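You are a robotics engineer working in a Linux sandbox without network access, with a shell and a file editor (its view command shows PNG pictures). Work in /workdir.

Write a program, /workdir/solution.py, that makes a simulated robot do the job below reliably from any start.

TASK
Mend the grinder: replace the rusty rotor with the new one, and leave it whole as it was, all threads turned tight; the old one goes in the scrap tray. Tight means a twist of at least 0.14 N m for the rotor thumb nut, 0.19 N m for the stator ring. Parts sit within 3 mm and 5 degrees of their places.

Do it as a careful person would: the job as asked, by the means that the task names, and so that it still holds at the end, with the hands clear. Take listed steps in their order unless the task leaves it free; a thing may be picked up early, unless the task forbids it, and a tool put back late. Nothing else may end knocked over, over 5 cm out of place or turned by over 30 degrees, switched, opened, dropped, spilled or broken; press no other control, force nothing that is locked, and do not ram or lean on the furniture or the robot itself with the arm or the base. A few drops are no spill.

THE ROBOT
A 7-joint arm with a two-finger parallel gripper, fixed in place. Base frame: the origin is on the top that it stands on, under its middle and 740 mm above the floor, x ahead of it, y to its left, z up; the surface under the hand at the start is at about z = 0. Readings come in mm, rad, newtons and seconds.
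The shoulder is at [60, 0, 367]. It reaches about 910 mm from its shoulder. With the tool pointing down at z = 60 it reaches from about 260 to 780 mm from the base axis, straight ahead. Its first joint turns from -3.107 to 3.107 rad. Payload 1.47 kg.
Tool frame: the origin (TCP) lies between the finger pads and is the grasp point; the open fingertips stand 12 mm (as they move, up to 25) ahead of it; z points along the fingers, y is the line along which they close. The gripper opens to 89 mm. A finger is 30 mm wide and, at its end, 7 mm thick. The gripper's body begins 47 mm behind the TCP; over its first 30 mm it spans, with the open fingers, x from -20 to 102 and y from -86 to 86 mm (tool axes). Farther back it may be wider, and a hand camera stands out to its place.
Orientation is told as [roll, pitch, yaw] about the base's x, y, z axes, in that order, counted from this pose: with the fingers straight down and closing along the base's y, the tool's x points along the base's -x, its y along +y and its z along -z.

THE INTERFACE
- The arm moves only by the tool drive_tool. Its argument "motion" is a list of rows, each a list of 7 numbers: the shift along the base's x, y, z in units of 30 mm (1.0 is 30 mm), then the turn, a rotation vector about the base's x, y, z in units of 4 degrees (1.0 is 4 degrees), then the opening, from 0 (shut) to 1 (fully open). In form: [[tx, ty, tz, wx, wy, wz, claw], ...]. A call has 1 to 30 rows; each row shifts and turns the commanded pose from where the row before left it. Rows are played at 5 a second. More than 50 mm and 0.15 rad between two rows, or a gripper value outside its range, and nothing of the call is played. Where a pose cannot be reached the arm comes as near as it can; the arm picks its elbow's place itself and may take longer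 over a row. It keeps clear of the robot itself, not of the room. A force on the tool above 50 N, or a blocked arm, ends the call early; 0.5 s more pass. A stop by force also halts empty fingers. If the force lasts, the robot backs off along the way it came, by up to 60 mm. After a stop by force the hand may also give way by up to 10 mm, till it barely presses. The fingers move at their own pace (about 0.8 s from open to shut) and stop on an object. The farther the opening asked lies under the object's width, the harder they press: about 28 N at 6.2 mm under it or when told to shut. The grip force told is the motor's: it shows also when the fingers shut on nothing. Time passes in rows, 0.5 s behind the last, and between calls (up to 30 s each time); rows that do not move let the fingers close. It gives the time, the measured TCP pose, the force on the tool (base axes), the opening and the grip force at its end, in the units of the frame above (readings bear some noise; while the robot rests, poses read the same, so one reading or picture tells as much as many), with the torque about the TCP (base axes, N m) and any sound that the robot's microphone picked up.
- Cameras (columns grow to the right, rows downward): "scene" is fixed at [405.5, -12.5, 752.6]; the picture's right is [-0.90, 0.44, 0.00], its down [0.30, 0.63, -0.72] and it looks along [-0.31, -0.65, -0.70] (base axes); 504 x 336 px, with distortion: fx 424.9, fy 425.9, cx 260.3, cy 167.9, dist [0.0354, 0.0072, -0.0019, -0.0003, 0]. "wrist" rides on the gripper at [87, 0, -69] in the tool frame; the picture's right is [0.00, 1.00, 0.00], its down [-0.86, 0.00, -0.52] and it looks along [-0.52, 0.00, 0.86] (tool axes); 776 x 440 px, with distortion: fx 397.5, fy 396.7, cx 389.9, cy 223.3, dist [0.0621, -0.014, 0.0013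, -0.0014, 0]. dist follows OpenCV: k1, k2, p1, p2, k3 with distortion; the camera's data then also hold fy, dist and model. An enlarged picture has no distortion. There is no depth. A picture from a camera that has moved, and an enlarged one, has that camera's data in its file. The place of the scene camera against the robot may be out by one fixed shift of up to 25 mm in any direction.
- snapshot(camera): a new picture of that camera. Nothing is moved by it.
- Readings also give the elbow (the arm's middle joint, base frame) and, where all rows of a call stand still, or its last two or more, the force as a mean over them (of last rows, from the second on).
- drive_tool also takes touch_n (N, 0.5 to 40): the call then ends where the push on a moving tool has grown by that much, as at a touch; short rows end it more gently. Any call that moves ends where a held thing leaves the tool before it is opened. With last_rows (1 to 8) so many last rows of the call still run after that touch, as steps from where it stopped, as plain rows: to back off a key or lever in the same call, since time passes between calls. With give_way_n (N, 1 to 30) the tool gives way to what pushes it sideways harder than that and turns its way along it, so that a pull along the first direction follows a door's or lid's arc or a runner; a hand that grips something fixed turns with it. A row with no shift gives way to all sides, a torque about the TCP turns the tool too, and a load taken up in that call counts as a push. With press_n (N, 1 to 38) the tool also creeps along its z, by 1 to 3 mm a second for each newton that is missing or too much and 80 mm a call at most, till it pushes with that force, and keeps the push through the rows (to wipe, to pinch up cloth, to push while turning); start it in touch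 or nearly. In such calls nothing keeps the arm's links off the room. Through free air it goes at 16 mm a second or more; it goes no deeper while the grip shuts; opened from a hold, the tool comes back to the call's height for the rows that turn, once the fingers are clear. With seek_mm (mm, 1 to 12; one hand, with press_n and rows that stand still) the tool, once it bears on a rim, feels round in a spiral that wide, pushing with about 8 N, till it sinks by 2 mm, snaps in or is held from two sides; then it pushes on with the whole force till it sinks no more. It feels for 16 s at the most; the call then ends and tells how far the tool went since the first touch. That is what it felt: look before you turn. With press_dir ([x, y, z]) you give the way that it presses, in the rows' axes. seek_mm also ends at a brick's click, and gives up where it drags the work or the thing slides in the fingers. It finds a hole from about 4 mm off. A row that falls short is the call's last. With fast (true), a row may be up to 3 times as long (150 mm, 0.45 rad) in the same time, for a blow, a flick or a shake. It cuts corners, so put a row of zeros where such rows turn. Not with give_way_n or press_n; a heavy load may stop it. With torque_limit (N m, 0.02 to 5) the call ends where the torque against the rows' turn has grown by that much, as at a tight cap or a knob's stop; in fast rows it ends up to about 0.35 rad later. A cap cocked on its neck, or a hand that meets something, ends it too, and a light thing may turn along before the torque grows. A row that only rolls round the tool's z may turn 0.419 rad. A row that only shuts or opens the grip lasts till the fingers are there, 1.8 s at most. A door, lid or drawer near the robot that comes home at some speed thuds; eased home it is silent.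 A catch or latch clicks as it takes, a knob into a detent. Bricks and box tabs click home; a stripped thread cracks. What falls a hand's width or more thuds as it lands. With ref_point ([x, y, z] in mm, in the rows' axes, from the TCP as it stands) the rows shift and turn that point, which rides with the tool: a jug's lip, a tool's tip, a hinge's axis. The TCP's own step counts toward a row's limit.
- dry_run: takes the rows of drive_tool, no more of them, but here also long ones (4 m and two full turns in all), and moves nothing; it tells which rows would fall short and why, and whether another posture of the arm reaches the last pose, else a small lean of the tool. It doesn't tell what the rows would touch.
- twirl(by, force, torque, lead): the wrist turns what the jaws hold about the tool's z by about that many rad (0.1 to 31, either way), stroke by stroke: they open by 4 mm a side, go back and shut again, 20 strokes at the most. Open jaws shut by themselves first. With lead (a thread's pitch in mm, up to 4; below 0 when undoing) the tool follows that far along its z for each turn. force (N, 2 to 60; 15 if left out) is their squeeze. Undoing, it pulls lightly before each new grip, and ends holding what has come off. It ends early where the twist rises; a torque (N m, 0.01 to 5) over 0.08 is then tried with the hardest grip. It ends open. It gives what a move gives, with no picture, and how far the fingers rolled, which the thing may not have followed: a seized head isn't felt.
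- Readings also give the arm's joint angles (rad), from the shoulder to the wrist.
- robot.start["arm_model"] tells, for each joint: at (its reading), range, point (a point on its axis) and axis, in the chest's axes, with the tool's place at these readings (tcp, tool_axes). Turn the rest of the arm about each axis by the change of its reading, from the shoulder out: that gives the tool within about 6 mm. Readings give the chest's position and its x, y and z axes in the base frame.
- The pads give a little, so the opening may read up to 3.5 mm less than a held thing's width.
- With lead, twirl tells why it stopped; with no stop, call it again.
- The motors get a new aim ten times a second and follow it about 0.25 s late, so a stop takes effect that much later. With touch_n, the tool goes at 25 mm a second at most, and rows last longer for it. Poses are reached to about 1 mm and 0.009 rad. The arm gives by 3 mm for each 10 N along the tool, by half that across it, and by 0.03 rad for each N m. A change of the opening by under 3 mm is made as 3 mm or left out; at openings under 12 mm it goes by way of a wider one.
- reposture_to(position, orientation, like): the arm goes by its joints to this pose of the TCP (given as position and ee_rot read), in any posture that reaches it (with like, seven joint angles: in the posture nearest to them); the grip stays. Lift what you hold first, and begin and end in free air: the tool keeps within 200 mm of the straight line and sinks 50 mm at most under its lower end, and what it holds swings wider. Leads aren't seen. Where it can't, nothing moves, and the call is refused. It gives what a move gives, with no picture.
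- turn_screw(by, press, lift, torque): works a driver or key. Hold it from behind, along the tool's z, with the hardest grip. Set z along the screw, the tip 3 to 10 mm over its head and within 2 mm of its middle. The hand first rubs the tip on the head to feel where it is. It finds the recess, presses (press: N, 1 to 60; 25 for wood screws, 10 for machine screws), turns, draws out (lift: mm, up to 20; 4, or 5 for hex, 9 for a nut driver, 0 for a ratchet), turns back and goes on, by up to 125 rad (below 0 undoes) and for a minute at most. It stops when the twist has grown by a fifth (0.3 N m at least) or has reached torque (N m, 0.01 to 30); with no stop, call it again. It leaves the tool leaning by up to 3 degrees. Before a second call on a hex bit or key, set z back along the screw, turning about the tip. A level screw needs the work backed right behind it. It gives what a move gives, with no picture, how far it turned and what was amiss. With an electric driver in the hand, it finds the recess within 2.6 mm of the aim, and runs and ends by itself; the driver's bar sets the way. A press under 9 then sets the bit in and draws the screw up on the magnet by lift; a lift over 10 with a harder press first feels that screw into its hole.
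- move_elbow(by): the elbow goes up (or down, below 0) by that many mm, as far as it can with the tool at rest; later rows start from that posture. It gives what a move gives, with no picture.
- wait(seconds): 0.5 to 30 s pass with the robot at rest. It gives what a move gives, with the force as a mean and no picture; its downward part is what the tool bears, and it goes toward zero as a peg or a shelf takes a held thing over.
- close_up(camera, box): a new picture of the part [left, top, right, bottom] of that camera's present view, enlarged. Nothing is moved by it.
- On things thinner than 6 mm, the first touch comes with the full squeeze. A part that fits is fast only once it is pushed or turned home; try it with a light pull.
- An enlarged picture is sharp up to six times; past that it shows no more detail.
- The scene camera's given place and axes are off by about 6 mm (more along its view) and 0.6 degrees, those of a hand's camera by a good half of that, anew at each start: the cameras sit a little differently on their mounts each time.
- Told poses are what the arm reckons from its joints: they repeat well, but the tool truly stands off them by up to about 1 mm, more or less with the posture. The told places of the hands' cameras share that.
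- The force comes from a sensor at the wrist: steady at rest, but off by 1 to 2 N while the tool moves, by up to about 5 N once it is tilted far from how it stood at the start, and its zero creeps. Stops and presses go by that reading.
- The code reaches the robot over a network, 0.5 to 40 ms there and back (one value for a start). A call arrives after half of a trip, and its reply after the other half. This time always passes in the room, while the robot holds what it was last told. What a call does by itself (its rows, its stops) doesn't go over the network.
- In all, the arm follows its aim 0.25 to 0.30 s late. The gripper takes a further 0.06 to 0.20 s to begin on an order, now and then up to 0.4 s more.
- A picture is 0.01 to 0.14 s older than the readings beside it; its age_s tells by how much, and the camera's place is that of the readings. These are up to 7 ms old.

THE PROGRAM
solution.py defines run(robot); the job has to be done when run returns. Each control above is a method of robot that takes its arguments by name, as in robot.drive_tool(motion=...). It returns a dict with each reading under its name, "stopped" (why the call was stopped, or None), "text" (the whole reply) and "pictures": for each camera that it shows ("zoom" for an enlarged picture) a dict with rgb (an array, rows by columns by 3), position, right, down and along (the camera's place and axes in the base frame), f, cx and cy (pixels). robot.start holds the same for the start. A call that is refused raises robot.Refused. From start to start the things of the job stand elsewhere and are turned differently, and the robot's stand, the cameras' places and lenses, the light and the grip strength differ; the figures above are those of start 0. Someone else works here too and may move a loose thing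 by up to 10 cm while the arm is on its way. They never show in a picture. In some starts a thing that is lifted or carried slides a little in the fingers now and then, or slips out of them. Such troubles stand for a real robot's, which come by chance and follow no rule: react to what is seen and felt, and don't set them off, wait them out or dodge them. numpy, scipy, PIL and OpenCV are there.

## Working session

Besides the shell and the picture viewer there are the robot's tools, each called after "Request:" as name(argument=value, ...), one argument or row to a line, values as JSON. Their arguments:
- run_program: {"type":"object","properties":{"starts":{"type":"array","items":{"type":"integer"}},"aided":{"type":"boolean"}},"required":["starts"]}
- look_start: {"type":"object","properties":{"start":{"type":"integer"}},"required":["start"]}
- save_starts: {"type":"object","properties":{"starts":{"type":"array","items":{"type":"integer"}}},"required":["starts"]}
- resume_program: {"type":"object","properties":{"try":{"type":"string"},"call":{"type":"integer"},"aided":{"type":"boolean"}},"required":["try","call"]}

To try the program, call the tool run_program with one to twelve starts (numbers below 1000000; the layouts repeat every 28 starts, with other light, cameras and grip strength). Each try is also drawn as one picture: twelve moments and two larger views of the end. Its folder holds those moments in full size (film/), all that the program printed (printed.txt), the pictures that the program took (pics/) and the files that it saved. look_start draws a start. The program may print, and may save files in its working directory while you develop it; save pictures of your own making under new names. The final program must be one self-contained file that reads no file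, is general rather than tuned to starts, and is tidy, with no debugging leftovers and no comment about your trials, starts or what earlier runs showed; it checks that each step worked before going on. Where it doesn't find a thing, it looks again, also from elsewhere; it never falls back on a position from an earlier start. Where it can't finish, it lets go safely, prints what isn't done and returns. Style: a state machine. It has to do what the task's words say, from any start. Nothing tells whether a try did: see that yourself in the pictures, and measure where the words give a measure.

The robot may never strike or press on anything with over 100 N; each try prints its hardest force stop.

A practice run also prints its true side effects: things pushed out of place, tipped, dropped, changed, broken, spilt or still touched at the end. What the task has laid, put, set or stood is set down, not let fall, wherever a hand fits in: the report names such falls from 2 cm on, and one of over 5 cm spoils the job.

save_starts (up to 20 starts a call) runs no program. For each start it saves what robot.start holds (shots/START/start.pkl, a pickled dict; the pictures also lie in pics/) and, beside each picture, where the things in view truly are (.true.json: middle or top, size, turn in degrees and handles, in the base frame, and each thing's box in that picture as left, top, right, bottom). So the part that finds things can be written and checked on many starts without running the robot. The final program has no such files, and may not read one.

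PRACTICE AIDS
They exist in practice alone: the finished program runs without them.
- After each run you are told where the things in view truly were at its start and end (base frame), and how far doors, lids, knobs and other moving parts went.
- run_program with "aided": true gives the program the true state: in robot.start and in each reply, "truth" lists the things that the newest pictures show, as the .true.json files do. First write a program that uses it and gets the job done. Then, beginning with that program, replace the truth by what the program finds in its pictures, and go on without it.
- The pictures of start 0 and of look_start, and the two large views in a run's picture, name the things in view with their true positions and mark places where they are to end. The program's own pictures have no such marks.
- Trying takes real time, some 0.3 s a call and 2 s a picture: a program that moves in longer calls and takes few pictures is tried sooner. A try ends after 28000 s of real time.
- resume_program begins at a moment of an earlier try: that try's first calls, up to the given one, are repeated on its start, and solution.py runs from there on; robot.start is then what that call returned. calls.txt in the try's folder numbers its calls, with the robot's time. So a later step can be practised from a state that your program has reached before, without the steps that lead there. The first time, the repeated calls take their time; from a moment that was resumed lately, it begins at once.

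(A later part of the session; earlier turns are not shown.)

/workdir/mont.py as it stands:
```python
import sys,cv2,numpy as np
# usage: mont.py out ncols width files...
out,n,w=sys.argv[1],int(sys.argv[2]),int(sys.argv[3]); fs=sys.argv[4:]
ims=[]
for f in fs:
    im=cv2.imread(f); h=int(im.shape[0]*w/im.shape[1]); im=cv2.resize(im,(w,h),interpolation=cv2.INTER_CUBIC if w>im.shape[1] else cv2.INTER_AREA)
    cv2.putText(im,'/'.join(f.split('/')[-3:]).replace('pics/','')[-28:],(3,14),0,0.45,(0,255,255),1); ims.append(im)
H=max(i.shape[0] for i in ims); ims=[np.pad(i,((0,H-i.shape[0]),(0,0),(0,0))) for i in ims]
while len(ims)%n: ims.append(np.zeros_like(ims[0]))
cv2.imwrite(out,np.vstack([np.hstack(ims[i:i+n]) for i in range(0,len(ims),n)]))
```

View /workdir/runs/078_start350/film.png

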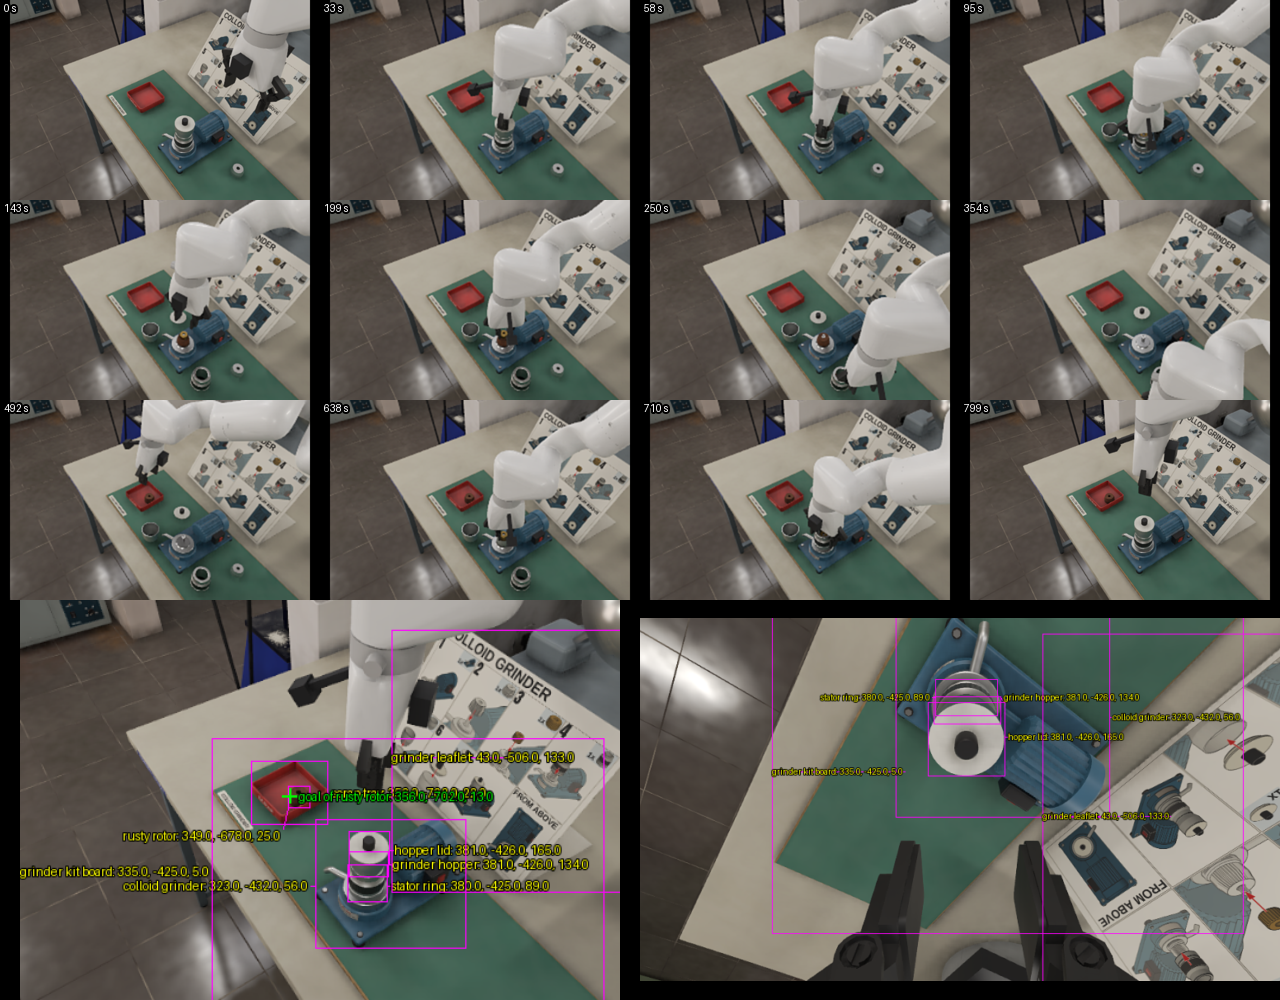

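```bash
cd /workdir && ls runs/078_start350/pics | grep wrist.png | cut -d_ -f1 | tr '\n' ' '; echo; grep snapshot runs/078_start350/calls.txt | awk '{printf "%s/%d ", $1, $2}'
```

```text
000 005 008 012 015 019 022 026 031 034 039 043 050 055 060 063 071 076 081 109 116 124 128 185 188 191 195 199 202 209 213 216 221 229 233 236 240 243 247 275 278 281 285 288 292 319 322 325 329 333 337 343 349 359 363 366 369 373 376 384 387 391 394 449 452 456 464 468 471 474 478 481 516 519 523 526 533 536 540 544 548 555 
2/0 5/2 8/4 11/8 14/11 17/14 20/18 23/22 27/26 30/29 34/33 37/38 43/47 47/52 51/57 54/62 60/70 64/77 68/83 90/126 96/133 103/145 107/149 155/235 158/239 161/246 164/250 168/254 171/258 177/265 181/272 184/275 188/280 196/289 199/293 202/300 205/319 208/323 212/330 237/375 240/380 243/387 246/398 249/402 253/410 278/451 281/456 284/463 287/468 291/473 295/482 301/490 306/499 316/514 319/518 322/525 325/530 329/534 332/539 339/547 342/550 346/554 349/561 401/649 404/654 408/659 416/670 419/675 422/681 425/686 429/691 432/697 465/754 468/756 472/761 475/766 482/774 485/776 489/780 493/784 496/790 503/797 
```

```bash
cd /workdir && python3 mont.py /tmp/m.png 4 480 runs/078_start350/pics/{209,213,216,221,229,233,236,240,275,319,329,333,337,343,349,359}_wrist.png
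```

```text
(no output)
```

View /tmp/m.png

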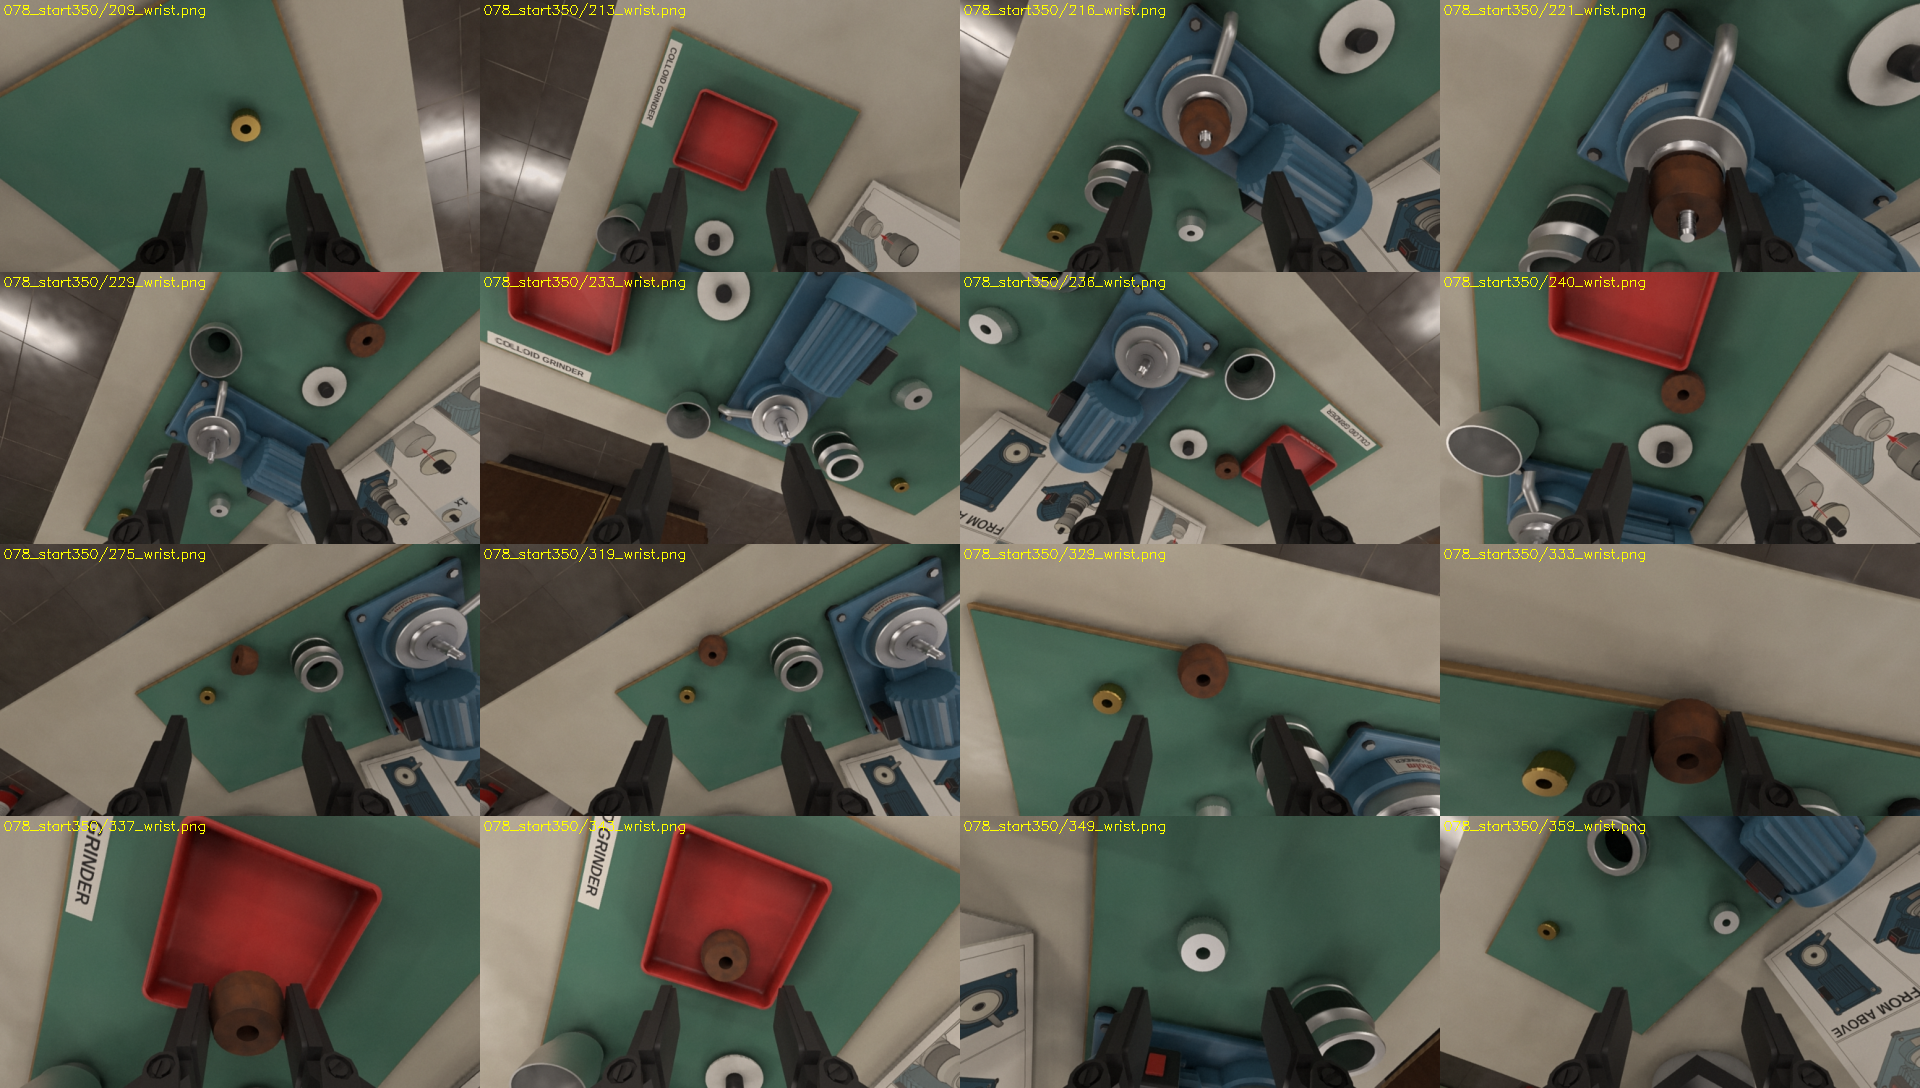

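Request:
run_program(
  starts=[360,361,362,363,364,365,366,367,368,369,370,371],
)

```text
start 360: the program ran to its end; ended at 533 s after 353 calls; force stops 0; side effects: none; picture: runs/079_start360/film.png
truly, at the start (base frame, mm): new rotor middle [305.0, -393.0, 21.0], turned -142.0 degrees; grinder hopper middle [286.0, -534.0, 134.0], turned 45.0 degrees; hopper lid middle [286.0, -534.0, 165.0], turned 45.0 degrees; stator ring middle [286.0, -534.0, 89.0], turned 45.0 degrees; scrap top [78.0, -707.0, 13.0], turned 45.0 degrees; grinder leaflet middle [68.0, -313.0, 133.0], turned 46.0 degrees; colloid grinder middle [241.0, -499.0, 56.0], turned 45.0 degrees; grinder kit board middle [254.0, -502.0, 5.0], turned 45.0 degrees
truly, at the end (base frame, mm): grinder hopper middle [286.0, -534.0, 134.0], turned 45.0 degrees; hopper lid middle [287.0, -534.0, 165.0], turned 45.0 degrees; stator ring middle [286.0, -534.0, 89.0], turned 114.0 degrees; rusty rotor middle [78.0, -706.0, 25.0], turned 24.0 degrees; scrap top [78.0, -707.0, 13.0], turned 45.0 degrees; colloid grinder middle [241.0, -498.0, 56.0], turned 45.0 degrees; grinder kit board middle [254.0, -502.0, 5.0], turned 45.0 degrees; grinder leaflet middle [68.0, -313.0, 133.0], turned 46.0 degrees; scrap tray middle [78.0, -707.0, 22.0], turned 45.0 degrees
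The grinder is whole and tight with its new rotor; the rusty one lies in the scrap tray.

start 361: the program ran to its end; ended at 540 s after 336 calls; force stops 0; side effects: none; picture: runs/079_start361/film.png
truly, at the start (base frame, mm): new rotor middle [483.0, 537.0, 21.0], turned 5.0 degrees; grinder hopper middle [530.0, 375.0, 134.0], turned 90.0 degrees; hopper lid middle [530.0, 375.0, 165.0], turned 90.0 degrees; stator ring middle [530.0, 375.0, 89.0], turned 90.0 degrees; scrap top [505.0, 105.0, 13.0], turned 90.0 degrees; grinder leaflet middle [185.0, 413.0, 133.0], turned 83.0 degrees
truly, at the end (base frame, mm): grinder hopper middle [529.0, 375.0, 134.0], turned 91.0 degrees; hopper lid middle [529.0, 376.0, 165.0], turned 90.0 degrees; stator ring middle [530.0, 375.0, 89.0], turned 142.0 degrees; rusty rotor middle [504.0, 106.0, 25.0], turned 65.0 degrees; scrap top [505.0, 105.0, 13.0], turned 90.0 degrees; colloid grinder middle [473.0, 368.0, 56.0], turned 90.0 degrees; grinder kit board middle [485.0, 375.0, 5.0], turned 90.0 degrees; scrap tray middle [505.0, 105.0, 22.0], turned 90.0 degrees; grinder leaflet middle [185.0, 413.0, 133.0], turned 83.0 degrees
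The grinder is whole and tight with its new rotor; the rusty one lies in the scrap tray.

start 362: the program ran to its end; ended at 523 s after 337 calls; force stops 0; side effects: none; picture: runs/079_start362/film.png
truly, at the start (base frame, mm): new rotor middle [208.0, 386.0, 21.0], turned -162.0 degrees; grinder hopper middle [425.0, 330.0, 134.0], turned -180.0 degrees; hopper lid middle [425.0, 330.0, 165.0], turned -180.0 degrees; stator ring middle [425.0, 330.0, 89.0], turned 180.0 degrees; scrap top [695.0, 305.0, 13.0], turned 180.0 degrees; grinder leaflet middle [435.0, -74.0, 133.0], turned 175.0 degrees; colloid grinder middle [432.0, 273.0, 56.0], turned 180.0 degrees
truly, at the end (base frame, mm): grinder hopper middle [425.0, 331.0, 134.0], turned -180.0 degrees; hopper lid middle [425.0, 331.0, 165.0], turned 180.0 degrees; stator ring middle [425.0, 330.0, 89.0], turned -107.0 degrees; rusty rotor middle [694.0, 305.0, 25.0], turned 163.0 degrees; scrap top [695.0, 305.0, 13.0], turned 180.0 degrees; colloid grinder middle [432.0, 273.0, 56.0], turned 180.0 degrees; grinder kit board middle [425.0, 285.0, 5.0], turned 180.0 degrees; scrap tray middle [695.0, 305.0, 22.0], turned 180.0 degrees
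The grinder is whole and tight with its new rotor; the rusty one lies in the scrap tray.

start 363: the program ran to its end; ended at 533 s after 353 calls; force stops 0; side effects: none; picture: runs/079_start363/film.png
truly, at the start (base frame, mm): new rotor middle [364.0, -327.0, 21.0], turned 164.0 degrees; grinder hopper middle [330.0, -475.0, 134.0], turned 90.0 degrees; hopper lid middle [330.0, -475.0, 165.0], turned 90.0 degrees; stator ring middle [330.0, -475.0, 89.0], turned 90.0 degrees; scrap top [305.0, -745.0, 13.0], turned 90.0 degrees
truly, at the end (base frame, mm): grinder hopper middle [330.0, -476.0, 134.0], turned 90.0 degrees; hopper lid middle [330.0, -476.0, 165.0], turned 90.0 degrees; stator ring middle [330.0, -475.0, 89.0], turned 162.0 degrees; rusty rotor middle [299.0, -725.0, 25.0], turned 79.0 degrees; scrap top [305.0, -745.0, 13.0], turned 90.0 degrees; colloid grinder middle [273.0, -482.0, 56.0], turned 90.0 degrees; grinder kit board middle [285.0, -475.0, 5.0], turned 90.0 degrees; scrap tray middle [305.0, -745.0, 22.0], turned 90.0 degrees; grinder leaflet middle [-31.0, -464.0, 133.0], turned 74.0 degrees
The grinder is whole and tight with its new rotor; the rusty one lies in the scrap tray.

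start 364: the program ran to its end; ended at 522 s after 340 calls; force stops 0; side effects: none; picture: runs/079_start364/film.png
truly, at the start (base frame, mm): new rotor middle [171.0, -402.0, 21.0], turned -9.0 degrees; grinder hopper middle [230.0, -525.0, 134.0], turned 90.0 degrees; hopper lid middle [230.0, -525.0, 165.0], turned 90.0 degrees; stator ring middle [230.0, -525.0, 89.0], turned 90.0 degrees; scrap top [205.0, -795.0, 13.0], turned 90.0 degrees; grinder leaflet middle [-176.0, -641.0, 133.0], turned 107.0 degrees
truly, at the end (base frame, mm): grinder hopper middle [230.0, -526.0, 134.0], turned 90.0 degrees; hopper lid middle [230.0, -526.0, 165.0], turned 91.0 degrees; stator ring middle [230.0, -525.0, 89.0], turned 155.0 degrees; rusty rotor middle [205.0, -780.0, 25.0], turned 84.0 degrees; scrap top [205.0, -795.0, 13.0], turned 90.0 degrees; colloid grinder middle [173.0, -532.0, 56.0], turned 90.0 degrees; grinder kit board middle [185.0, -525.0, 5.0], turned 90.0 degrees; scrap tray middle [205.0, -795.0, 22.0], turned 90.0 degrees
The grinder is whole and tight with its new rotor; the rusty one lies in the scrap tray.

start 365: the program ran to its end; ended at 536 s after 341 calls; force stops 0; side effects: none; picture: runs/079_start365/film.png
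truly, at the start (base frame, mm): new rotor middle [328.0, -419.0, 21.0], turned 126.0 degrees; grinder hopper middle [330.0, -525.0, 134.0], turned 90.0 degrees; hopper lid middle [330.0, -525.0, 165.0], turned 90.0 degrees; stator ring middle [330.0, -525.0, 89.0], turned 90.0 degrees; scrap top [305.0, -795.0, 13.0], turned 90.0 degrees
truly, at the end (base frame, mm): grinder hopper middle [331.0, -525.0, 134.0], turned 99.0 degrees; hopper lid middle [332.0, -526.0, 165.0], turned 90.0 degrees; stator ring middle [330.0, -525.0, 89.0], turned 157.0 degrees; rusty rotor middle [300.0, -785.0, 25.0], turned 75.0 degrees; scrap top [305.0, -795.0, 13.0], turned 90.0 degrees; colloid grinder middle [273.0, -532.0, 56.0], turned 90.0 degrees; grinder kit board middle [285.0, -525.0, 5.0], turned 90.0 degrees; grinder leaflet middle [5.0, -473.0, 133.0], turned 95.0 degrees; scrap tray middle [305.0, -795.0, 22.0], turned 90.0 degrees
The grinder is whole and tight with its new rotor; the rusty one lies in the scrap tray.

start 366: the program ran to its end; ended at 502 s after 335 calls; force stops 0; side effects: none; picture: runs/079_start366/film.png
truly, at the start (base frame, mm): new rotor middle [210.0, -365.0, 21.0], turned -55.0 degrees; grinder hopper middle [280.0, -475.0, 134.0], turned 90.0 degrees; hopper lid middle [280.0, -475.0, 165.0], turned 90.0 degrees; stator ring middle [280.0, -475.0, 89.0], turned 90.0 degrees; scrap top [255.0, -745.0, 13.0], turned 90.0 degrees; colloid grinder middle [223.0, -482.0, 56.0], turned 90.0 degrees
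truly, at the end (base frame, mm): grinder hopper middle [280.0, -475.0, 134.0], turned 90.0 degrees; hopper lid middle [280.0, -475.0, 165.0], turned 90.0 degrees; stator ring middle [280.0, -475.0, 89.0], turned 165.0 degrees; rusty rotor middle [250.0, -728.0, 25.0], turned 85.0 degrees; scrap top [255.0, -745.0, 13.0], turned 90.0 degrees; colloid grinder middle [223.0, -482.0, 56.0], turned 90.0 degrees; grinder kit board middle [235.0, -475.0, 5.0], turned 90.0 degrees; scrap tray middle [255.0, -745.0, 22.0], turned 90.0 degrees
The grinder is whole and tight with its new rotor; the rusty one lies in the scrap tray.

start 367: the program ran to its end; ended at 507 s after 338 calls; force stops 0; side effects: none; picture: runs/079_start367/film.png
truly, at the start (base frame, mm): new rotor middle [299.0, -293.0, 21.0], turned 146.0 degrees; grinder hopper middle [330.0, -525.0, 134.0], turned 90.0 degrees; hopper lid middle [330.0, -525.0, 165.0], turned 90.0 degrees; stator ring middle [330.0, -525.0, 89.0], turned 90.0 degrees; scrap top [305.0, -795.0, 13.0], turned 90.0 degrees
truly, at the end (base frame, mm): grinder hopper middle [331.0, -525.0, 134.0], turned 91.0 degrees; hopper lid middle [331.0, -525.0, 165.0], turned 90.0 degrees; stator ring middle [330.0, -525.0, 89.0], turned 162.0 degrees; rusty rotor middle [299.0, -781.0, 25.0], turned 79.0 degrees; scrap top [306.0, -795.0, 13.0], turned 90.0 degrees; colloid grinder middle [273.0, -532.0, 56.0], turned 90.0 degrees; grinder kit board middle [285.0, -525.0, 5.0], turned 90.0 degrees; scrap tray middle [306.0, -795.0, 22.0], turned 90.0 degrees; grinder leaflet middle [-22.0, -505.0, 133.0], turned 86.0 degrees
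The grinder is whole and tight with its new rotor; the rusty one lies in the scrap tray.

start 368: the program ran to its end; ended at 535 s after 351 calls; force stops 0; side effects: none; picture: runs/079_start368/film.png
truly, at the start (base frame, mm): new rotor middle [593.0, -464.0, 21.0], turned -130.0 degrees; grinder hopper middle [325.0, -480.0, 134.0], turned 0.0 degrees; hopper lid middle [325.0, -480.0, 165.0], turned 0.0 degrees; stator ring middle [325.0, -480.0, 89.0], turned 0.0 degrees; scrap top [55.0, -455.0, 13.0], turned 0.0 degrees; colloid grinder middle [318.0, -423.0, 56.0], turned 0.0 degrees; grinder leaflet middle [345.0, -124.0, 133.0], turned 10.0 degrees; grinder kit board middle [325.0, -435.0, 5.0], turned 0.0 degrees; scrap tray middle [55.0, -455.0, 22.0], turned 0.0 degrees
truly, at the end (base frame, mm): grinder hopper middle [325.0, -480.0, 134.0], turned 1.0 degrees; hopper lid middle [326.0, -480.0, 165.0], turned 0.0 degrees; stator ring middle [325.0, -480.0, 89.0], turned 69.0 degrees; rusty rotor middle [56.0, -456.0, 25.0], turned -29.0 degrees; scrap top [55.0, -455.0, 13.0], turned 0.0 degrees; colloid grinder middle [318.0, -423.0, 56.0], turned 0.0 degrees; grinder kit board middle [325.0, -435.0, 5.0], turned 0.0 degrees; scrap tray middle [55.0, -455.0, 22.0], turned 0.0 degrees; grinder leaflet middle [345.0, -124.0, 133.0], turned 10.0 degrees
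The grinder is whole and tight with its new rotor; the rusty one lies in the scrap tray.

start 369: the program ran to its end; ended at 505 s after 336 calls; force stops 0; side effects: none; picture: runs/079_start369/film.png
truly, at the start (base frame, mm): new rotor middle [428.0, -298.0, 21.0], turned -22.0 degrees; grinder hopper middle [380.0, -425.0, 134.0], turned 90.0 degrees; hopper lid middle [380.0, -425.0, 165.0], turned 90.0 degrees; stator ring middle [380.0, -425.0, 89.0], turned 90.0 degrees; scrap top [355.0, -695.0, 13.0], turned 90.0 degrees
truly, at the end (base frame, mm): grinder hopper middle [380.0, -424.0, 134.0], turned 84.0 degrees; hopper lid middle [380.0, -424.0, 165.0], turned 90.0 degrees; stator ring middle [380.0, -425.0, 89.0], turned 154.0 degrees; rusty rotor middle [348.0, -677.0, 25.0], turned 71.0 degrees; scrap top [355.0, -695.0, 13.0], turned 90.0 degrees; colloid grinder middle [323.0, -432.0, 56.0], turned 90.0 degrees; grinder kit board middle [335.0, -425.0, 5.0], turned 90.0 degrees; scrap tray middle [355.0, -695.0, 22.0], turned 90.0 degrees; grinder leaflet middle [25.0, -451.0, 133.0], turned 75.0 degrees
The grinder is whole and tight with its new rotor; the rusty one lies in the scrap tray.

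start 370: the program ran to its end; ended at 507 s after 334 calls; force stops 0; side effects: none; picture: runs/079_start370/film.png
truly, at the start (base frame, mm): new rotor middle [368.0, -281.0, 21.0], turned 92.0 degrees; grinder hopper middle [330.0, -525.0, 134.0], turned 90.0 degrees; hopper lid middle [330.0, -525.0, 165.0], turned 90.0 degrees; stator ring middle [330.0, -525.0, 89.0], turned 90.0 degrees; scrap top [305.0, -795.0, 13.0], turned 90.0 degrees; colloid grinder middle [273.0, -532.0, 56.0], turned 90.0 degrees; grinder leaflet middle [-40.0, -478.0, 133.0], turned 107.0 degrees; grinder kit board middle [285.0, -525.0, 5.0], turned 90.0 degrees
truly, at the end (base frame, mm): grinder hopper middle [331.0, -525.0, 134.0], turned 91.0 degrees; hopper lid middle [332.0, -525.0, 165.0], turned 90.0 degrees; stator ring middle [331.0, -525.0, 89.0], turned 155.0 degrees; rusty rotor middle [305.0, -784.0, 25.0], turned 74.0 degrees; scrap top [306.0, -795.0, 13.0], turned 90.0 degrees; colloid grinder middle [274.0, -532.0, 56.0], turned 90.0 degrees; grinder kit board middle [285.0, -525.0, 5.0], turned 90.0 degrees; scrap tray middle [306.0, -795.0, 22.0], turned 90.0 degrees; grinder leaflet middle [-40.0, -478.0, 133.0], turned 107.0 degrees
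The grinder is whole and tight with its new rotor; the rusty one lies in the scrap tray.

start 371: the program ran to its end; ended at 593 s after 384 calls; force stops 0; side effects: none; picture: runs/079_start371/film.png
truly, at the start (base frame, mm): new rotor middle [193.0, -355.0, 21.0], turned 124.0 degrees; grinder hopper middle [230.0, -525.0, 134.0], turned 90.0 degrees; hopper lid middle [230.0, -525.0, 165.0], turned 90.0 degrees; stator ring middle [230.0, -525.0, 89.0], turned 90.0 degrees; scrap top [205.0, -795.0, 13.0], turned 90.0 degrees; colloid grinder middle [173.0, -532.0, 56.0], turned 90.0 degrees; grinder leaflet middle [-104.0, -598.0, 133.0], turned 91.0 degrees; grinder kit board middle [185.0, -525.0, 5.0], turned 90.0 degrees
truly, at the end (base frame, mm): grinder hopper middle [231.0, -526.0, 134.0], turned 93.0 degrees; hopper lid middle [231.0, -526.0, 165.0], turned 90.0 degrees; stator ring middle [230.0, -525.0, 89.0], turned 122.0 degrees; rusty rotor middle [201.0, -779.0, 25.0], turned 85.0 degrees; scrap top [205.0, -795.0, 13.0], turned 90.0 degrees; colloid grinder middle [173.0, -532.0, 56.0], turned 90.0 degrees; grinder kit board middle [185.0, -525.0, 5.0], turned 90.0 degrees; scrap tray middle [205.0, -795.0, 22.0], turned 90.0 degrees; grinder leaflet middle [-104.0, -598.0, 133.0], turned 91.0 degrees
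The grinder is whole and tight with its new rotor; the rusty one lies in the scrap tray.
```

```bash
cd /workdir && cmp solution.py dev/main_v10.py && echo same && python3 -m py_compile solution.py && wc -l solution.py && grep -n -i -E "truth|open\(|imwrite|\.save|pickle|debug|start [0-9]" solution.py | head
```

```text
same
1442 solution.py
```

Request:
run_program(
  starts=[372,373,374,375,376,377,378,379,380,381,382,383],
)

```text
start 372: the program ran to its end; ended at 523 s after 337 calls; force stops 0; side effects: none; picture: runs/080_start372/film.png
truly, at the start (base frame, mm): new rotor middle [707.0, -82.0, 21.0], turned 113.0 degrees; grinder hopper middle [569.0, -110.0, 134.0], turned 45.0 degrees; hopper lid middle [569.0, -110.0, 165.0], turned 45.0 degrees; stator ring middle [569.0, -110.0, 89.0], turned 45.0 degrees; scrap top [361.0, -283.0, 13.0], turned 45.0 degrees; grinder leaflet middle [352.0, 197.0, 133.0], turned 28.0 degrees
truly, at the end (base frame, mm): grinder hopper middle [569.0, -110.0, 134.0], turned 45.0 degrees; hopper lid middle [569.0, -110.0, 165.0], turned 45.0 degrees; stator ring middle [569.0, -110.0, 89.0], turned 117.0 degrees; rusty rotor middle [360.0, -283.0, 25.0], turned 14.0 degrees; scrap top [360.0, -283.0, 13.0], turned 45.0 degrees; colloid grinder middle [524.0, -74.0, 56.0], turned 45.0 degrees; grinder kit board middle [537.0, -78.0, 5.0], turned 45.0 degrees; scrap tray middle [360.0, -283.0, 22.0], turned 45.0 degrees; grinder leaflet middle [352.0, 197.0, 133.0], turned 28.0 degrees
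The grinder is whole and tight with its new rotor; the rusty one lies in the scrap tray.

start 373: the program ran to its end; ended at 520 s after 337 calls; force stops 0; side effects: none; picture: runs/080_start373/film.png
truly, at the start (base frame, mm): new rotor middle [483.0, -432.0, 21.0], turned -15.0 degrees; grinder hopper middle [375.0, -530.0, 134.0], turned 0.0 degrees; hopper lid middle [375.0, -530.0, 165.0], turned 0.0 degrees; stator ring middle [375.0, -530.0, 89.0], turned 0.0 degrees; scrap top [105.0, -505.0, 13.0], turned 0.0 degrees; grinder leaflet middle [405.0, -168.0, 133.0], turned -10.0 degrees
truly, at the end (base frame, mm): grinder hopper middle [375.0, -530.0, 134.0], turned -1.0 degrees; hopper lid middle [375.0, -530.0, 165.0], turned -1.0 degrees; stator ring middle [375.0, -530.0, 89.0], turned 72.0 degrees; rusty rotor middle [104.0, -505.0, 25.0], turned -26.0 degrees; scrap top [105.0, -505.0, 13.0], turned 0.0 degrees; colloid grinder middle [368.0, -473.0, 56.0], turned 0.0 degrees; grinder kit board middle [375.0, -485.0, 5.0], turned 0.0 degrees; scrap tray middle [105.0, -505.0, 22.0], turned 0.0 degrees; grinder leaflet middle [405.0, -168.0, 133.0], turned -10.0 degrees
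The grinder is whole and tight with its new rotor; the rusty one lies in the scrap tray.

start 374: the program ran to its end; ended at 522 s after 337 calls; force stops 0; side effects: none; picture: runs/080_start374/film.png
truly, at the start (base frame, mm): new rotor middle [276.0, -260.0, 21.0], turned -59.0 degrees; grinder hopper middle [330.0, -475.0, 134.0], turned 90.0 degrees; hopper lid middle [330.0, -475.0, 165.0], turned 90.0 degrees; stator ring middle [330.0, -475.0, 89.0], turned 90.0 degrees; scrap top [305.0, -745.0, 13.0], turned 90.0 degrees; colloid grinder middle [273.0, -482.0, 56.0], turned 90.0 degrees; grinder kit board middle [285.0, -475.0, 5.0], turned 90.0 degrees
truly, at the end (base frame, mm): grinder hopper middle [330.0, -475.0, 134.0], turned 89.0 degrees; hopper lid middle [331.0, -476.0, 165.0], turned 90.0 degrees; stator ring middle [330.0, -475.0, 89.0], turned 169.0 degrees; rusty rotor middle [300.0, -731.0, 25.0], turned 79.0 degrees; scrap top [305.0, -745.0, 13.0], turned 90.0 degrees; colloid grinder middle [273.0, -482.0, 56.0], turned 90.0 degrees; grinder kit board middle [285.0, -475.0, 5.0], turned 90.0 degrees; scrap tray middle [305.0, -745.0, 22.0], turned 90.0 degrees; grinder leaflet middle [-26.0, -578.0, 133.0], turned 75.0 degrees
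The grinder is whole and tight with its new rotor; the rusty one lies in the scrap tray.

start 375: the program ran to its end; ended at 522 s after 338 calls; force stops 0; side effects: none; picture: runs/080_start375/film.png
truly, at the start (base frame, mm): new rotor middle [270.0, -344.0, 21.0], turned -84.0 degrees; grinder hopper middle [180.0, -525.0, 134.0], turned 90.0 degrees; hopper lid middle [180.0, -525.0, 165.0], turned 90.0 degrees; stator ring middle [180.0, -525.0, 89.0], turned 90.0 degrees; scrap top [155.0, -795.0, 13.0], turned 90.0 degrees; grinder leaflet middle [-153.0, -505.0, 133.0], turned 98.0 degrees; colloid grinder middle [123.0, -532.0, 56.0], turned 90.0 degrees; grinder kit board middle [135.0, -525.0, 5.0], turned 90.0 degrees
truly, at the end (base frame, mm): grinder hopper middle [180.0, -525.0, 134.0], turned 90.0 degrees; hopper lid middle [180.0, -525.0, 165.0], turned 91.0 degrees; stator ring middle [180.0, -525.0, 89.0], turned 163.0 degrees; rusty rotor middle [155.0, -782.0, 25.0], turned 82.0 degrees; scrap top [155.0, -795.0, 13.0], turned 90.0 degrees; colloid grinder middle [123.0, -532.0, 56.0], turned 90.0 degrees; grinder kit board middle [135.0, -525.0, 5.0], turned 90.0 degrees; grinder leaflet middle [-153.0, -505.0, 133.0], turned 98.0 degrees; scrap tray middle [155.0, -795.0, 22.0], turned 90.0 degrees
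The grinder is whole and tight with its new rotor; the rusty one lies in the scrap tray.

start 376: the program ran to its end; ended at 523 s after 343 calls; force stops 0; side effects: none; picture: runs/080_start376/film.png
truly, at the start (base frame, mm): new rotor middle [484.0, 527.0, 21.0], turned 109.0 degrees; grinder hopper middle [580.0, 425.0, 134.0], turned 90.0 degrees; hopper lid middle [580.0, 425.0, 165.0], turned 90.0 degrees; stator ring middle [580.0, 425.0, 89.0], turned 90.0 degrees; scrap top [555.0, 155.0, 13.0], turned 90.0 degrees; grinder leaflet middle [205.0, 367.0, 133.0], turned 92.0 degrees
truly, at the end (base frame, mm): grinder hopper middle [580.0, 426.0, 134.0], turned 90.0 degrees; hopper lid middle [580.0, 427.0, 165.0], turned 91.0 degrees; stator ring middle [580.0, 425.0, 89.0], turned 155.0 degrees; rusty rotor middle [554.0, 154.0, 25.0], turned 68.0 degrees; scrap top [555.0, 155.0, 13.0], turned 90.0 degrees; colloid grinder middle [523.0, 418.0, 56.0], turned 90.0 degrees; grinder kit board middle [535.0, 425.0, 5.0], turned 90.0 degrees; scrap tray middle [555.0, 155.0, 22.0], turned 90.0 degrees; grinder leaflet middle [205.0, 367.0, 133.0], turned 92.0 degrees
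The grinder is whole and tight with its new rotor; the rusty one lies in the scrap tray.

start 377: the program ran to its end; ended at 511 s after 339 calls; force stops 0; side effects: none; picture: runs/080_start377/film.png
truly, at the start (base frame, mm): new rotor middle [209.0, -267.0, 21.0], turned -10.0 degrees; grinder hopper middle [230.0, -525.0, 134.0], turned 90.0 degrees; hopper lid middle [230.0, -525.0, 165.0], turned 90.0 degrees; stator ring middle [230.0, -525.0, 89.0], turned 90.0 degrees; scrap top [205.0, -795.0, 13.0], turned 90.0 degrees; colloid grinder middle [173.0, -532.0, 56.0], turned 90.0 degrees
truly, at the end (base frame, mm): grinder hopper middle [230.0, -526.0, 134.0], turned 90.0 degrees; hopper lid middle [230.0, -527.0, 165.0], turned 90.0 degrees; stator ring middle [230.0, -525.0, 89.0], turned 164.0 degrees; rusty rotor middle [200.0, -780.0, 25.0], turned 85.0 degrees; scrap top [205.0, -795.0, 13.0], turned 90.0 degrees; colloid grinder middle [173.0, -532.0, 56.0], turned 90.0 degrees; grinder kit board middle [185.0, -525.0, 5.0], turned 90.0 degrees; scrap tray middle [205.0, -795.0, 22.0], turned 90.0 degrees
The grinder is whole and tight with its new rotor; the rusty one lies in the scrap tray.

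start 378: the program ran to its end; ended at 507 s after 339 calls; force stops 0; side effects: none; picture: runs/080_start378/film.png
truly, at the start (base frame, mm): new rotor middle [284.0, -269.0, 21.0], turned 65.0 degrees; grinder hopper middle [380.0, -425.0, 134.0], turned 90.0 degrees; hopper lid middle [380.0, -425.0, 165.0], turned 90.0 degrees; stator ring middle [380.0, -425.0, 89.0], turned 90.0 degrees; scrap top [355.0, -695.0, 13.0], turned 90.0 degrees; colloid grinder middle [323.0, -432.0, 56.0], turned 90.0 degrees; grinder leaflet middle [43.0, -506.0, 133.0], turned 87.0 degrees; grinder kit board middle [335.0, -425.0, 5.0], turned 90.0 degrees
truly, at the end (base frame, mm): grinder hopper middle [380.0, -425.0, 134.0], turned 90.0 degrees; hopper lid middle [380.0, -425.0, 165.0], turned 90.0 degrees; stator ring middle [380.0, -425.0, 89.0], turned 160.0 degrees; rusty rotor middle [348.0, -678.0, 25.0], turned 75.0 degrees; scrap top [355.0, -695.0, 13.0], turned 90.0 degrees; colloid grinder middle [323.0, -432.0, 56.0], turned 90.0 degrees; grinder kit board middle [335.0, -425.0, 5.0], turned 90.0 degrees; scrap tray middle [355.0, -695.0, 22.0], turned 90.0 degrees; grinder leaflet middle [43.0, -506.0, 133.0], turned 87.0 degrees
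The grinder is whole and tight with its new rotor; the rusty one lies in the scrap tray.

start 379: the program ran to its end; ended at 514 s after 342 calls; force stops 0; side effects: none; picture: runs/080_start379/film.png
truly, at the start (base frame, mm): new rotor middle [245.0, -277.0, 21.0], turned -130.0 degrees; grinder hopper middle [280.0, -475.0, 134.0], turned 90.0 degrees; hopper lid middle [280.0, -475.0, 165.0], turned 90.0 degrees; stator ring middle [280.0, -475.0, 89.0], turned 90.0 degrees; scrap top [255.0, -745.0, 13.0], turned 90.0 degrees; grinder leaflet middle [-120.0, -531.0, 133.0], turned 87.0 degrees
truly, at the end (base frame, mm): grinder hopper middle [280.0, -474.0, 134.0], turned 90.0 degrees; hopper lid middle [279.0, -474.0, 165.0], turned 90.0 degrees; stator ring middle [280.0, -475.0, 89.0], turned 163.0 degrees; rusty rotor middle [251.0, -725.0, 25.0], turned 81.0 degrees; scrap top [255.0, -745.0, 13.0], turned 90.0 degrees; colloid grinder middle [223.0, -482.0, 56.0], turned 90.0 degrees; grinder kit board middle [235.0, -475.0, 5.0], turned 90.0 degrees; scrap tray middle [255.0, -745.0, 22.0], turned 90.0 degrees
The grinder is whole and tight with its new rotor; the rusty one lies in the scrap tray.

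start 380: the program ran to its end; ended at 519 s after 339 calls; force stops 0; side effects: none; picture: runs/080_start380/film.png
truly, at the start (base frame, mm): new rotor middle [323.0, 362.0, 21.0], turned 5.0 degrees; grinder hopper middle [425.0, 330.0, 134.0], turned -180.0 degrees; hopper lid middle [425.0, 330.0, 165.0], turned -180.0 degrees; stator ring middle [425.0, 330.0, 89.0], turned 180.0 degrees; scrap top [695.0, 305.0, 13.0], turned 180.0 degrees
truly, at the end (base frame, mm): grinder hopper middle [425.0, 330.0, 134.0], turned 179.0 degrees; hopper lid middle [426.0, 331.0, 165.0], turned -180.0 degrees; stator ring middle [425.0, 330.0, 89.0], turned -106.0 degrees; rusty rotor middle [695.0, 304.0, 25.0], turned 163.0 degrees; scrap top [695.0, 305.0, 13.0], turned 180.0 degrees; colloid grinder middle [432.0, 273.0, 56.0], turned -180.0 degrees; grinder kit board middle [425.0, 285.0, 5.0], turned 180.0 degrees; scrap tray middle [695.0, 305.0, 22.0], turned 180.0 degrees; grinder leaflet middle [460.0, -32.0, 133.0], turned -173.0 degrees
The grinder is whole and tight with its new rotor; the rusty one lies in the scrap tray.

start 381: the program ran to its end; ended at 514 s after 333 calls; force stops 0; side effects: none; picture: runs/080_start381/film.png
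truly, at the start (base frame, mm): new rotor middle [474.0, -448.0, 21.0], turned 124.0 degrees; grinder hopper middle [286.0, -534.0, 134.0], turned 45.0 degrees; hopper lid middle [286.0, -534.0, 165.0], turned 45.0 degrees; stator ring middle [286.0, -534.0, 89.0], turned 45.0 degrees; scrap top [78.0, -707.0, 13.0], turned 45.0 degrees; grinder leaflet middle [125.0, -233.0, 133.0], turned 47.0 degrees; colloid grinder middle [241.0, -499.0, 56.0], turned 45.0 degrees
truly, at the end (base frame, mm): grinder hopper middle [286.0, -534.0, 134.0], turned 45.0 degrees; hopper lid middle [287.0, -534.0, 165.0], turned 45.0 degrees; stator ring middle [286.0, -534.0, 89.0], turned 114.0 degrees; rusty rotor middle [78.0, -705.0, 25.0], turned 23.0 degrees; scrap top [78.0, -707.0, 13.0], turned 45.0 degrees; colloid grinder middle [241.0, -499.0, 56.0], turned 45.0 degrees; grinder kit board middle [254.0, -502.0, 5.0], turned 45.0 degrees; scrap tray middle [78.0, -707.0, 22.0], turned 45.0 degrees; grinder leaflet middle [125.0, -233.0, 133.0], turned 47.0 degrees
The grinder is whole and tight with its new rotor; the rusty one lies in the scrap tray.

start 382: the program ran to its end; ended at 707 s after 424 calls; force stops 0; side effects: none; picture: runs/080_start382/film.png
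truly, at the start (base frame, mm): new rotor middle [238.0, -295.0, 21.0], turned 71.0 degrees; grinder hopper middle [280.0, -475.0, 134.0], turned 90.0 degrees; hopper lid middle [280.0, -475.0, 165.0], turned 90.0 degrees; stator ring middle [280.0, -475.0, 89.0], turned 90.0 degrees; scrap top [255.0, -745.0, 13.0], turned 90.0 degrees; colloid grinder middle [223.0, -482.0, 56.0], turned 90.0 degrees; grinder kit board middle [235.0, -475.0, 5.0], turned 90.0 degrees
truly, at the end (base frame, mm): grinder hopper middle [280.0, -475.0, 134.0], turned -130.0 degrees; hopper lid middle [280.0, -476.0, 165.0], turned 90.0 degrees; stator ring middle [280.0, -475.0, 89.0], turned 168.0 degrees; rusty rotor middle [250.0, -728.0, 25.0], turned 81.0 degrees; scrap top [255.0, -745.0, 13.0], turned 90.0 degrees; colloid grinder middle [223.0, -482.0, 56.0], turned 90.0 degrees; grinder kit board middle [235.0, -475.0, 5.0], turned 90.0 degrees; scrap tray middle [255.0, -745.0, 22.0], turned 90.0 degrees; grinder leaflet middle [-84.0, -514.0, 133.0], turned 80.0 degrees
The grinder is whole and tight with its new rotor; the rusty one lies in the scrap tray.

start 383: the program ran to its end; ended at 1464 s after 741 calls; force stops 0; side effects: wc nut on the floor; picture: runs/080_start383/film.png
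truly, at the start (base frame, mm): new rotor middle [366.0, 57.0, 21.0], turned 152.0 degrees; grinder hopper middle [534.0, -67.0, 134.0], turned 135.0 degrees; hopper lid middle [534.0, -67.0, 165.0], turned 135.0 degrees; stator ring middle [534.0, -67.0, 89.0], turned 135.0 degrees; scrap top [707.0, -276.0, 13.0], turned 135.0 degrees
truly, at the end (base frame, mm): new rotor middle [366.0, 57.0, 21.0], turned 152.0 degrees; grinder hopper middle [654.0, -108.0, 34.0], turned 133.0 degrees; hopper lid middle [558.0, -220.0, 22.0], turned 139.0 degrees; stator ring middle [478.0, 52.0, 39.0], turned -163.0 degrees; rusty rotor middle [534.0, -67.0, 81.0], turned 135.0 degrees; scrap tray middle [707.0, -276.0, 22.0], turned 135.0 degrees
Not finished: the fingers missed the thumb nut. Still to do: thumb nut to the board; rusty rotor to the tray; new rotor to the grinder; thumb nut to the grinder; stator ring to the grinder; hopper to the grinder; hopper lid to the grinder.
```

```bash
cd /workdir && cat runs/080_start383/printed.txt && echo ---- && cat runs/080_start382/printed.txt && ls runs/080_start383 runs/080_start383/pics | head -150 && head -c 1500 runs/080_start383/calls.txt
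```

```text
Not finished: the fingers missed the thumb nut. Still to do: thumb nut to the board; rusty rotor to the tray; new rotor to the grinder; thumb nut to the grinder; stator ring to the grinder; hopper to the grinder; hopper lid to the grinder.
----
The grinder is whole and tight with its new rotor; the rusty one lies in the scrap tray.
runs/080_start383:
calls.txt
film
film.png
pics
printed.txt
solution.py

runs/080_start383/pics:
000_scene.json
000_scene.png
000_wrist.json
000_wrist.png
002_scene.json
002_scene.png
005_wrist.json
005_wrist.png
009_wrist.json
009_wrist.png
012_wrist.json
012_wrist.png
016_wrist.json
016_wrist.png
019_wrist.json
019_wrist.png
023_wrist.json
023_wrist.png
027_wrist.json
027_wrist.png
030_wrist.json
030_wrist.png
034_wrist.json
034_wrist.png
039_wrist.json
039_wrist.png
043_wrist.json
043_wrist.png
050_wrist.json
050_wrist.png
054_wrist.json
054_wrist.png
059_wrist.json
059_wrist.png
063_wrist.json
063_wrist.png
071_wrist.json
071_wrist.png
076_wrist.json
076_wrist.png
081_wrist.json
081_wrist.png
109_wrist.json
109_wrist.png
116_wrist.json
116_wrist.png
123_wrist.json
123_wrist.png
127_wrist.json
127_wrist.png
183_wrist.json
183_wrist.png
186_wrist.json
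186_wrist.png
189_wrist.json
189_wrist.png
193_wrist.json
193_wrist.png
196_wrist.json
196_wrist.png
199_wrist.json
199_wrist.png
203_wrist.json
203_wrist.png
206_wrist.json
206_wrist.png
209_wrist.json
209_wrist.png
213_wrist.json
213_wrist.png
216_wrist.json
216_wrist.png
219_wrist.json
219_wrist.png
224_wrist.json
224_wrist.png
228_wrist.json
228_wrist.png
232_wrist.json
232_wrist.png
236_wrist.json
236_wrist.png
239_wrist.json
239_wrist.png
243_wrist.json
243_wrist.png
256_wrist.json
256_wrist.png
260_wrist.json
260_wrist.png
264_wrist.json
264_wrist.png
267_wrist.json
267_wrist.png
270_wrist.json
270_wrist.png
275_wrist.json
275_wrist.png
279_wrist.json
279_wrist.png
282_wrist.json
282_wrist.png
285_wrist.json
285_wrist.png
289_wrist.json
289_wrist.png
292_wrist.json
292_wrist.png
296_wrist.json
296_wrist.png
300_wrist.json
300_wrist.png
303_wrist.json
303_wrist.png
307_wrist.json
307_wrist.png
310_wrist.json
310_wrist.png
313_wrist.json
313_wrist.png
317_wrist.json
317_wrist.png
320_wrist.json
320_wrist.png
323_wrist.json
323_wrist.png
327_wrist.json
327_wrist.png
331_wrist.json
331_wrist.png
334_wrist.json
334_wrist.png
338_wrist.json
338_wrist.png
342_wrist.json
342_wrist.png
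345_wrist.json
345_wrist.png
349_wrist.json
349_wrist.png
353_wrist.json
1 0.8 s drive_tool
2 0.8 s snapshot
3 3.8 s drive_tool
4 4.6 s drive_tool
5 4.6 s snapshot
6 6.2 s drive_tool
7 7.0 s drive_tool
8 7.0 s snapshot
9 9.6 s drive_tool
10 10.3 s drive_tool
11 10.3 s snapshot
12 12.9 s drive_tool
13 13.7 s drive_tool
14 13.7 s snapshot
15 16.3 s drive_tool
16 17.0 s drive_tool
17 17.0 s snapshot
18 19.6 s drive_tool
19 20.4 s drive_tool
20 20.4 s snapshot
21 26.4 s drive_tool
22 27.4 s drive_tool
23 27.4 s snapshot
24 30.0 s drive_tool
25 31.0 s drive_tool
26 31.0 s snapshot
27 33.2 s drive_tool
28 34.1 s drive_tool
29 34.1 s snapshot
30 35.1 s drive_tool
31 37.0 s drive_tool
32 38.3 s drive_tool
33 38.3 s snapshot
34 39.8 s drive_tool
35 43.9 s drive_tool
36 43.9 s snapshot
37 45.4 s drive_tool
38 47.7 s drive_tool
39 48.9 s drive_tool
40 50.0 s drive_tool
41 51.0 s drive_tool
42 51.0 s snapshot
43 52.2 s drive_tool
44 53.5 s drive_tool
45 54.5 s drive_tool
46 54.5 s snapshot
47 55.3 s drive_tool
48 57.6 s drive_tool
49 59.3 s drive_tool
50 59.3 s snapshot
51 60.8 s drive_tool
52 63.5 s drive_tool
53 63.5 s snapshot
54 66.5 s drive_tool
55 68.8 s drive_tool
56 69.7 s drive_tool
57 70.9 s drive_tool
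58 71.8 s drive_tool
59 71.8 s snapshot
60 72.8 s drive_tool
61 76.5 s drive_tool
62 77.5 s drive_tool
63 77.5 s snapshot
64 78.3 s drive_tool
65 81.4 s drive_tool
66 83.1 s drive_tool
67 83.1 s snapshot
68 86.0 s drive_tool
69 86.9 s drive_tool
70 89.7 s drive_tool
71 90.6 s drive_tool
72 92.3 s drive_tool
73 94.9 s drive_tool
74 95.8 s drive_tool
75
```

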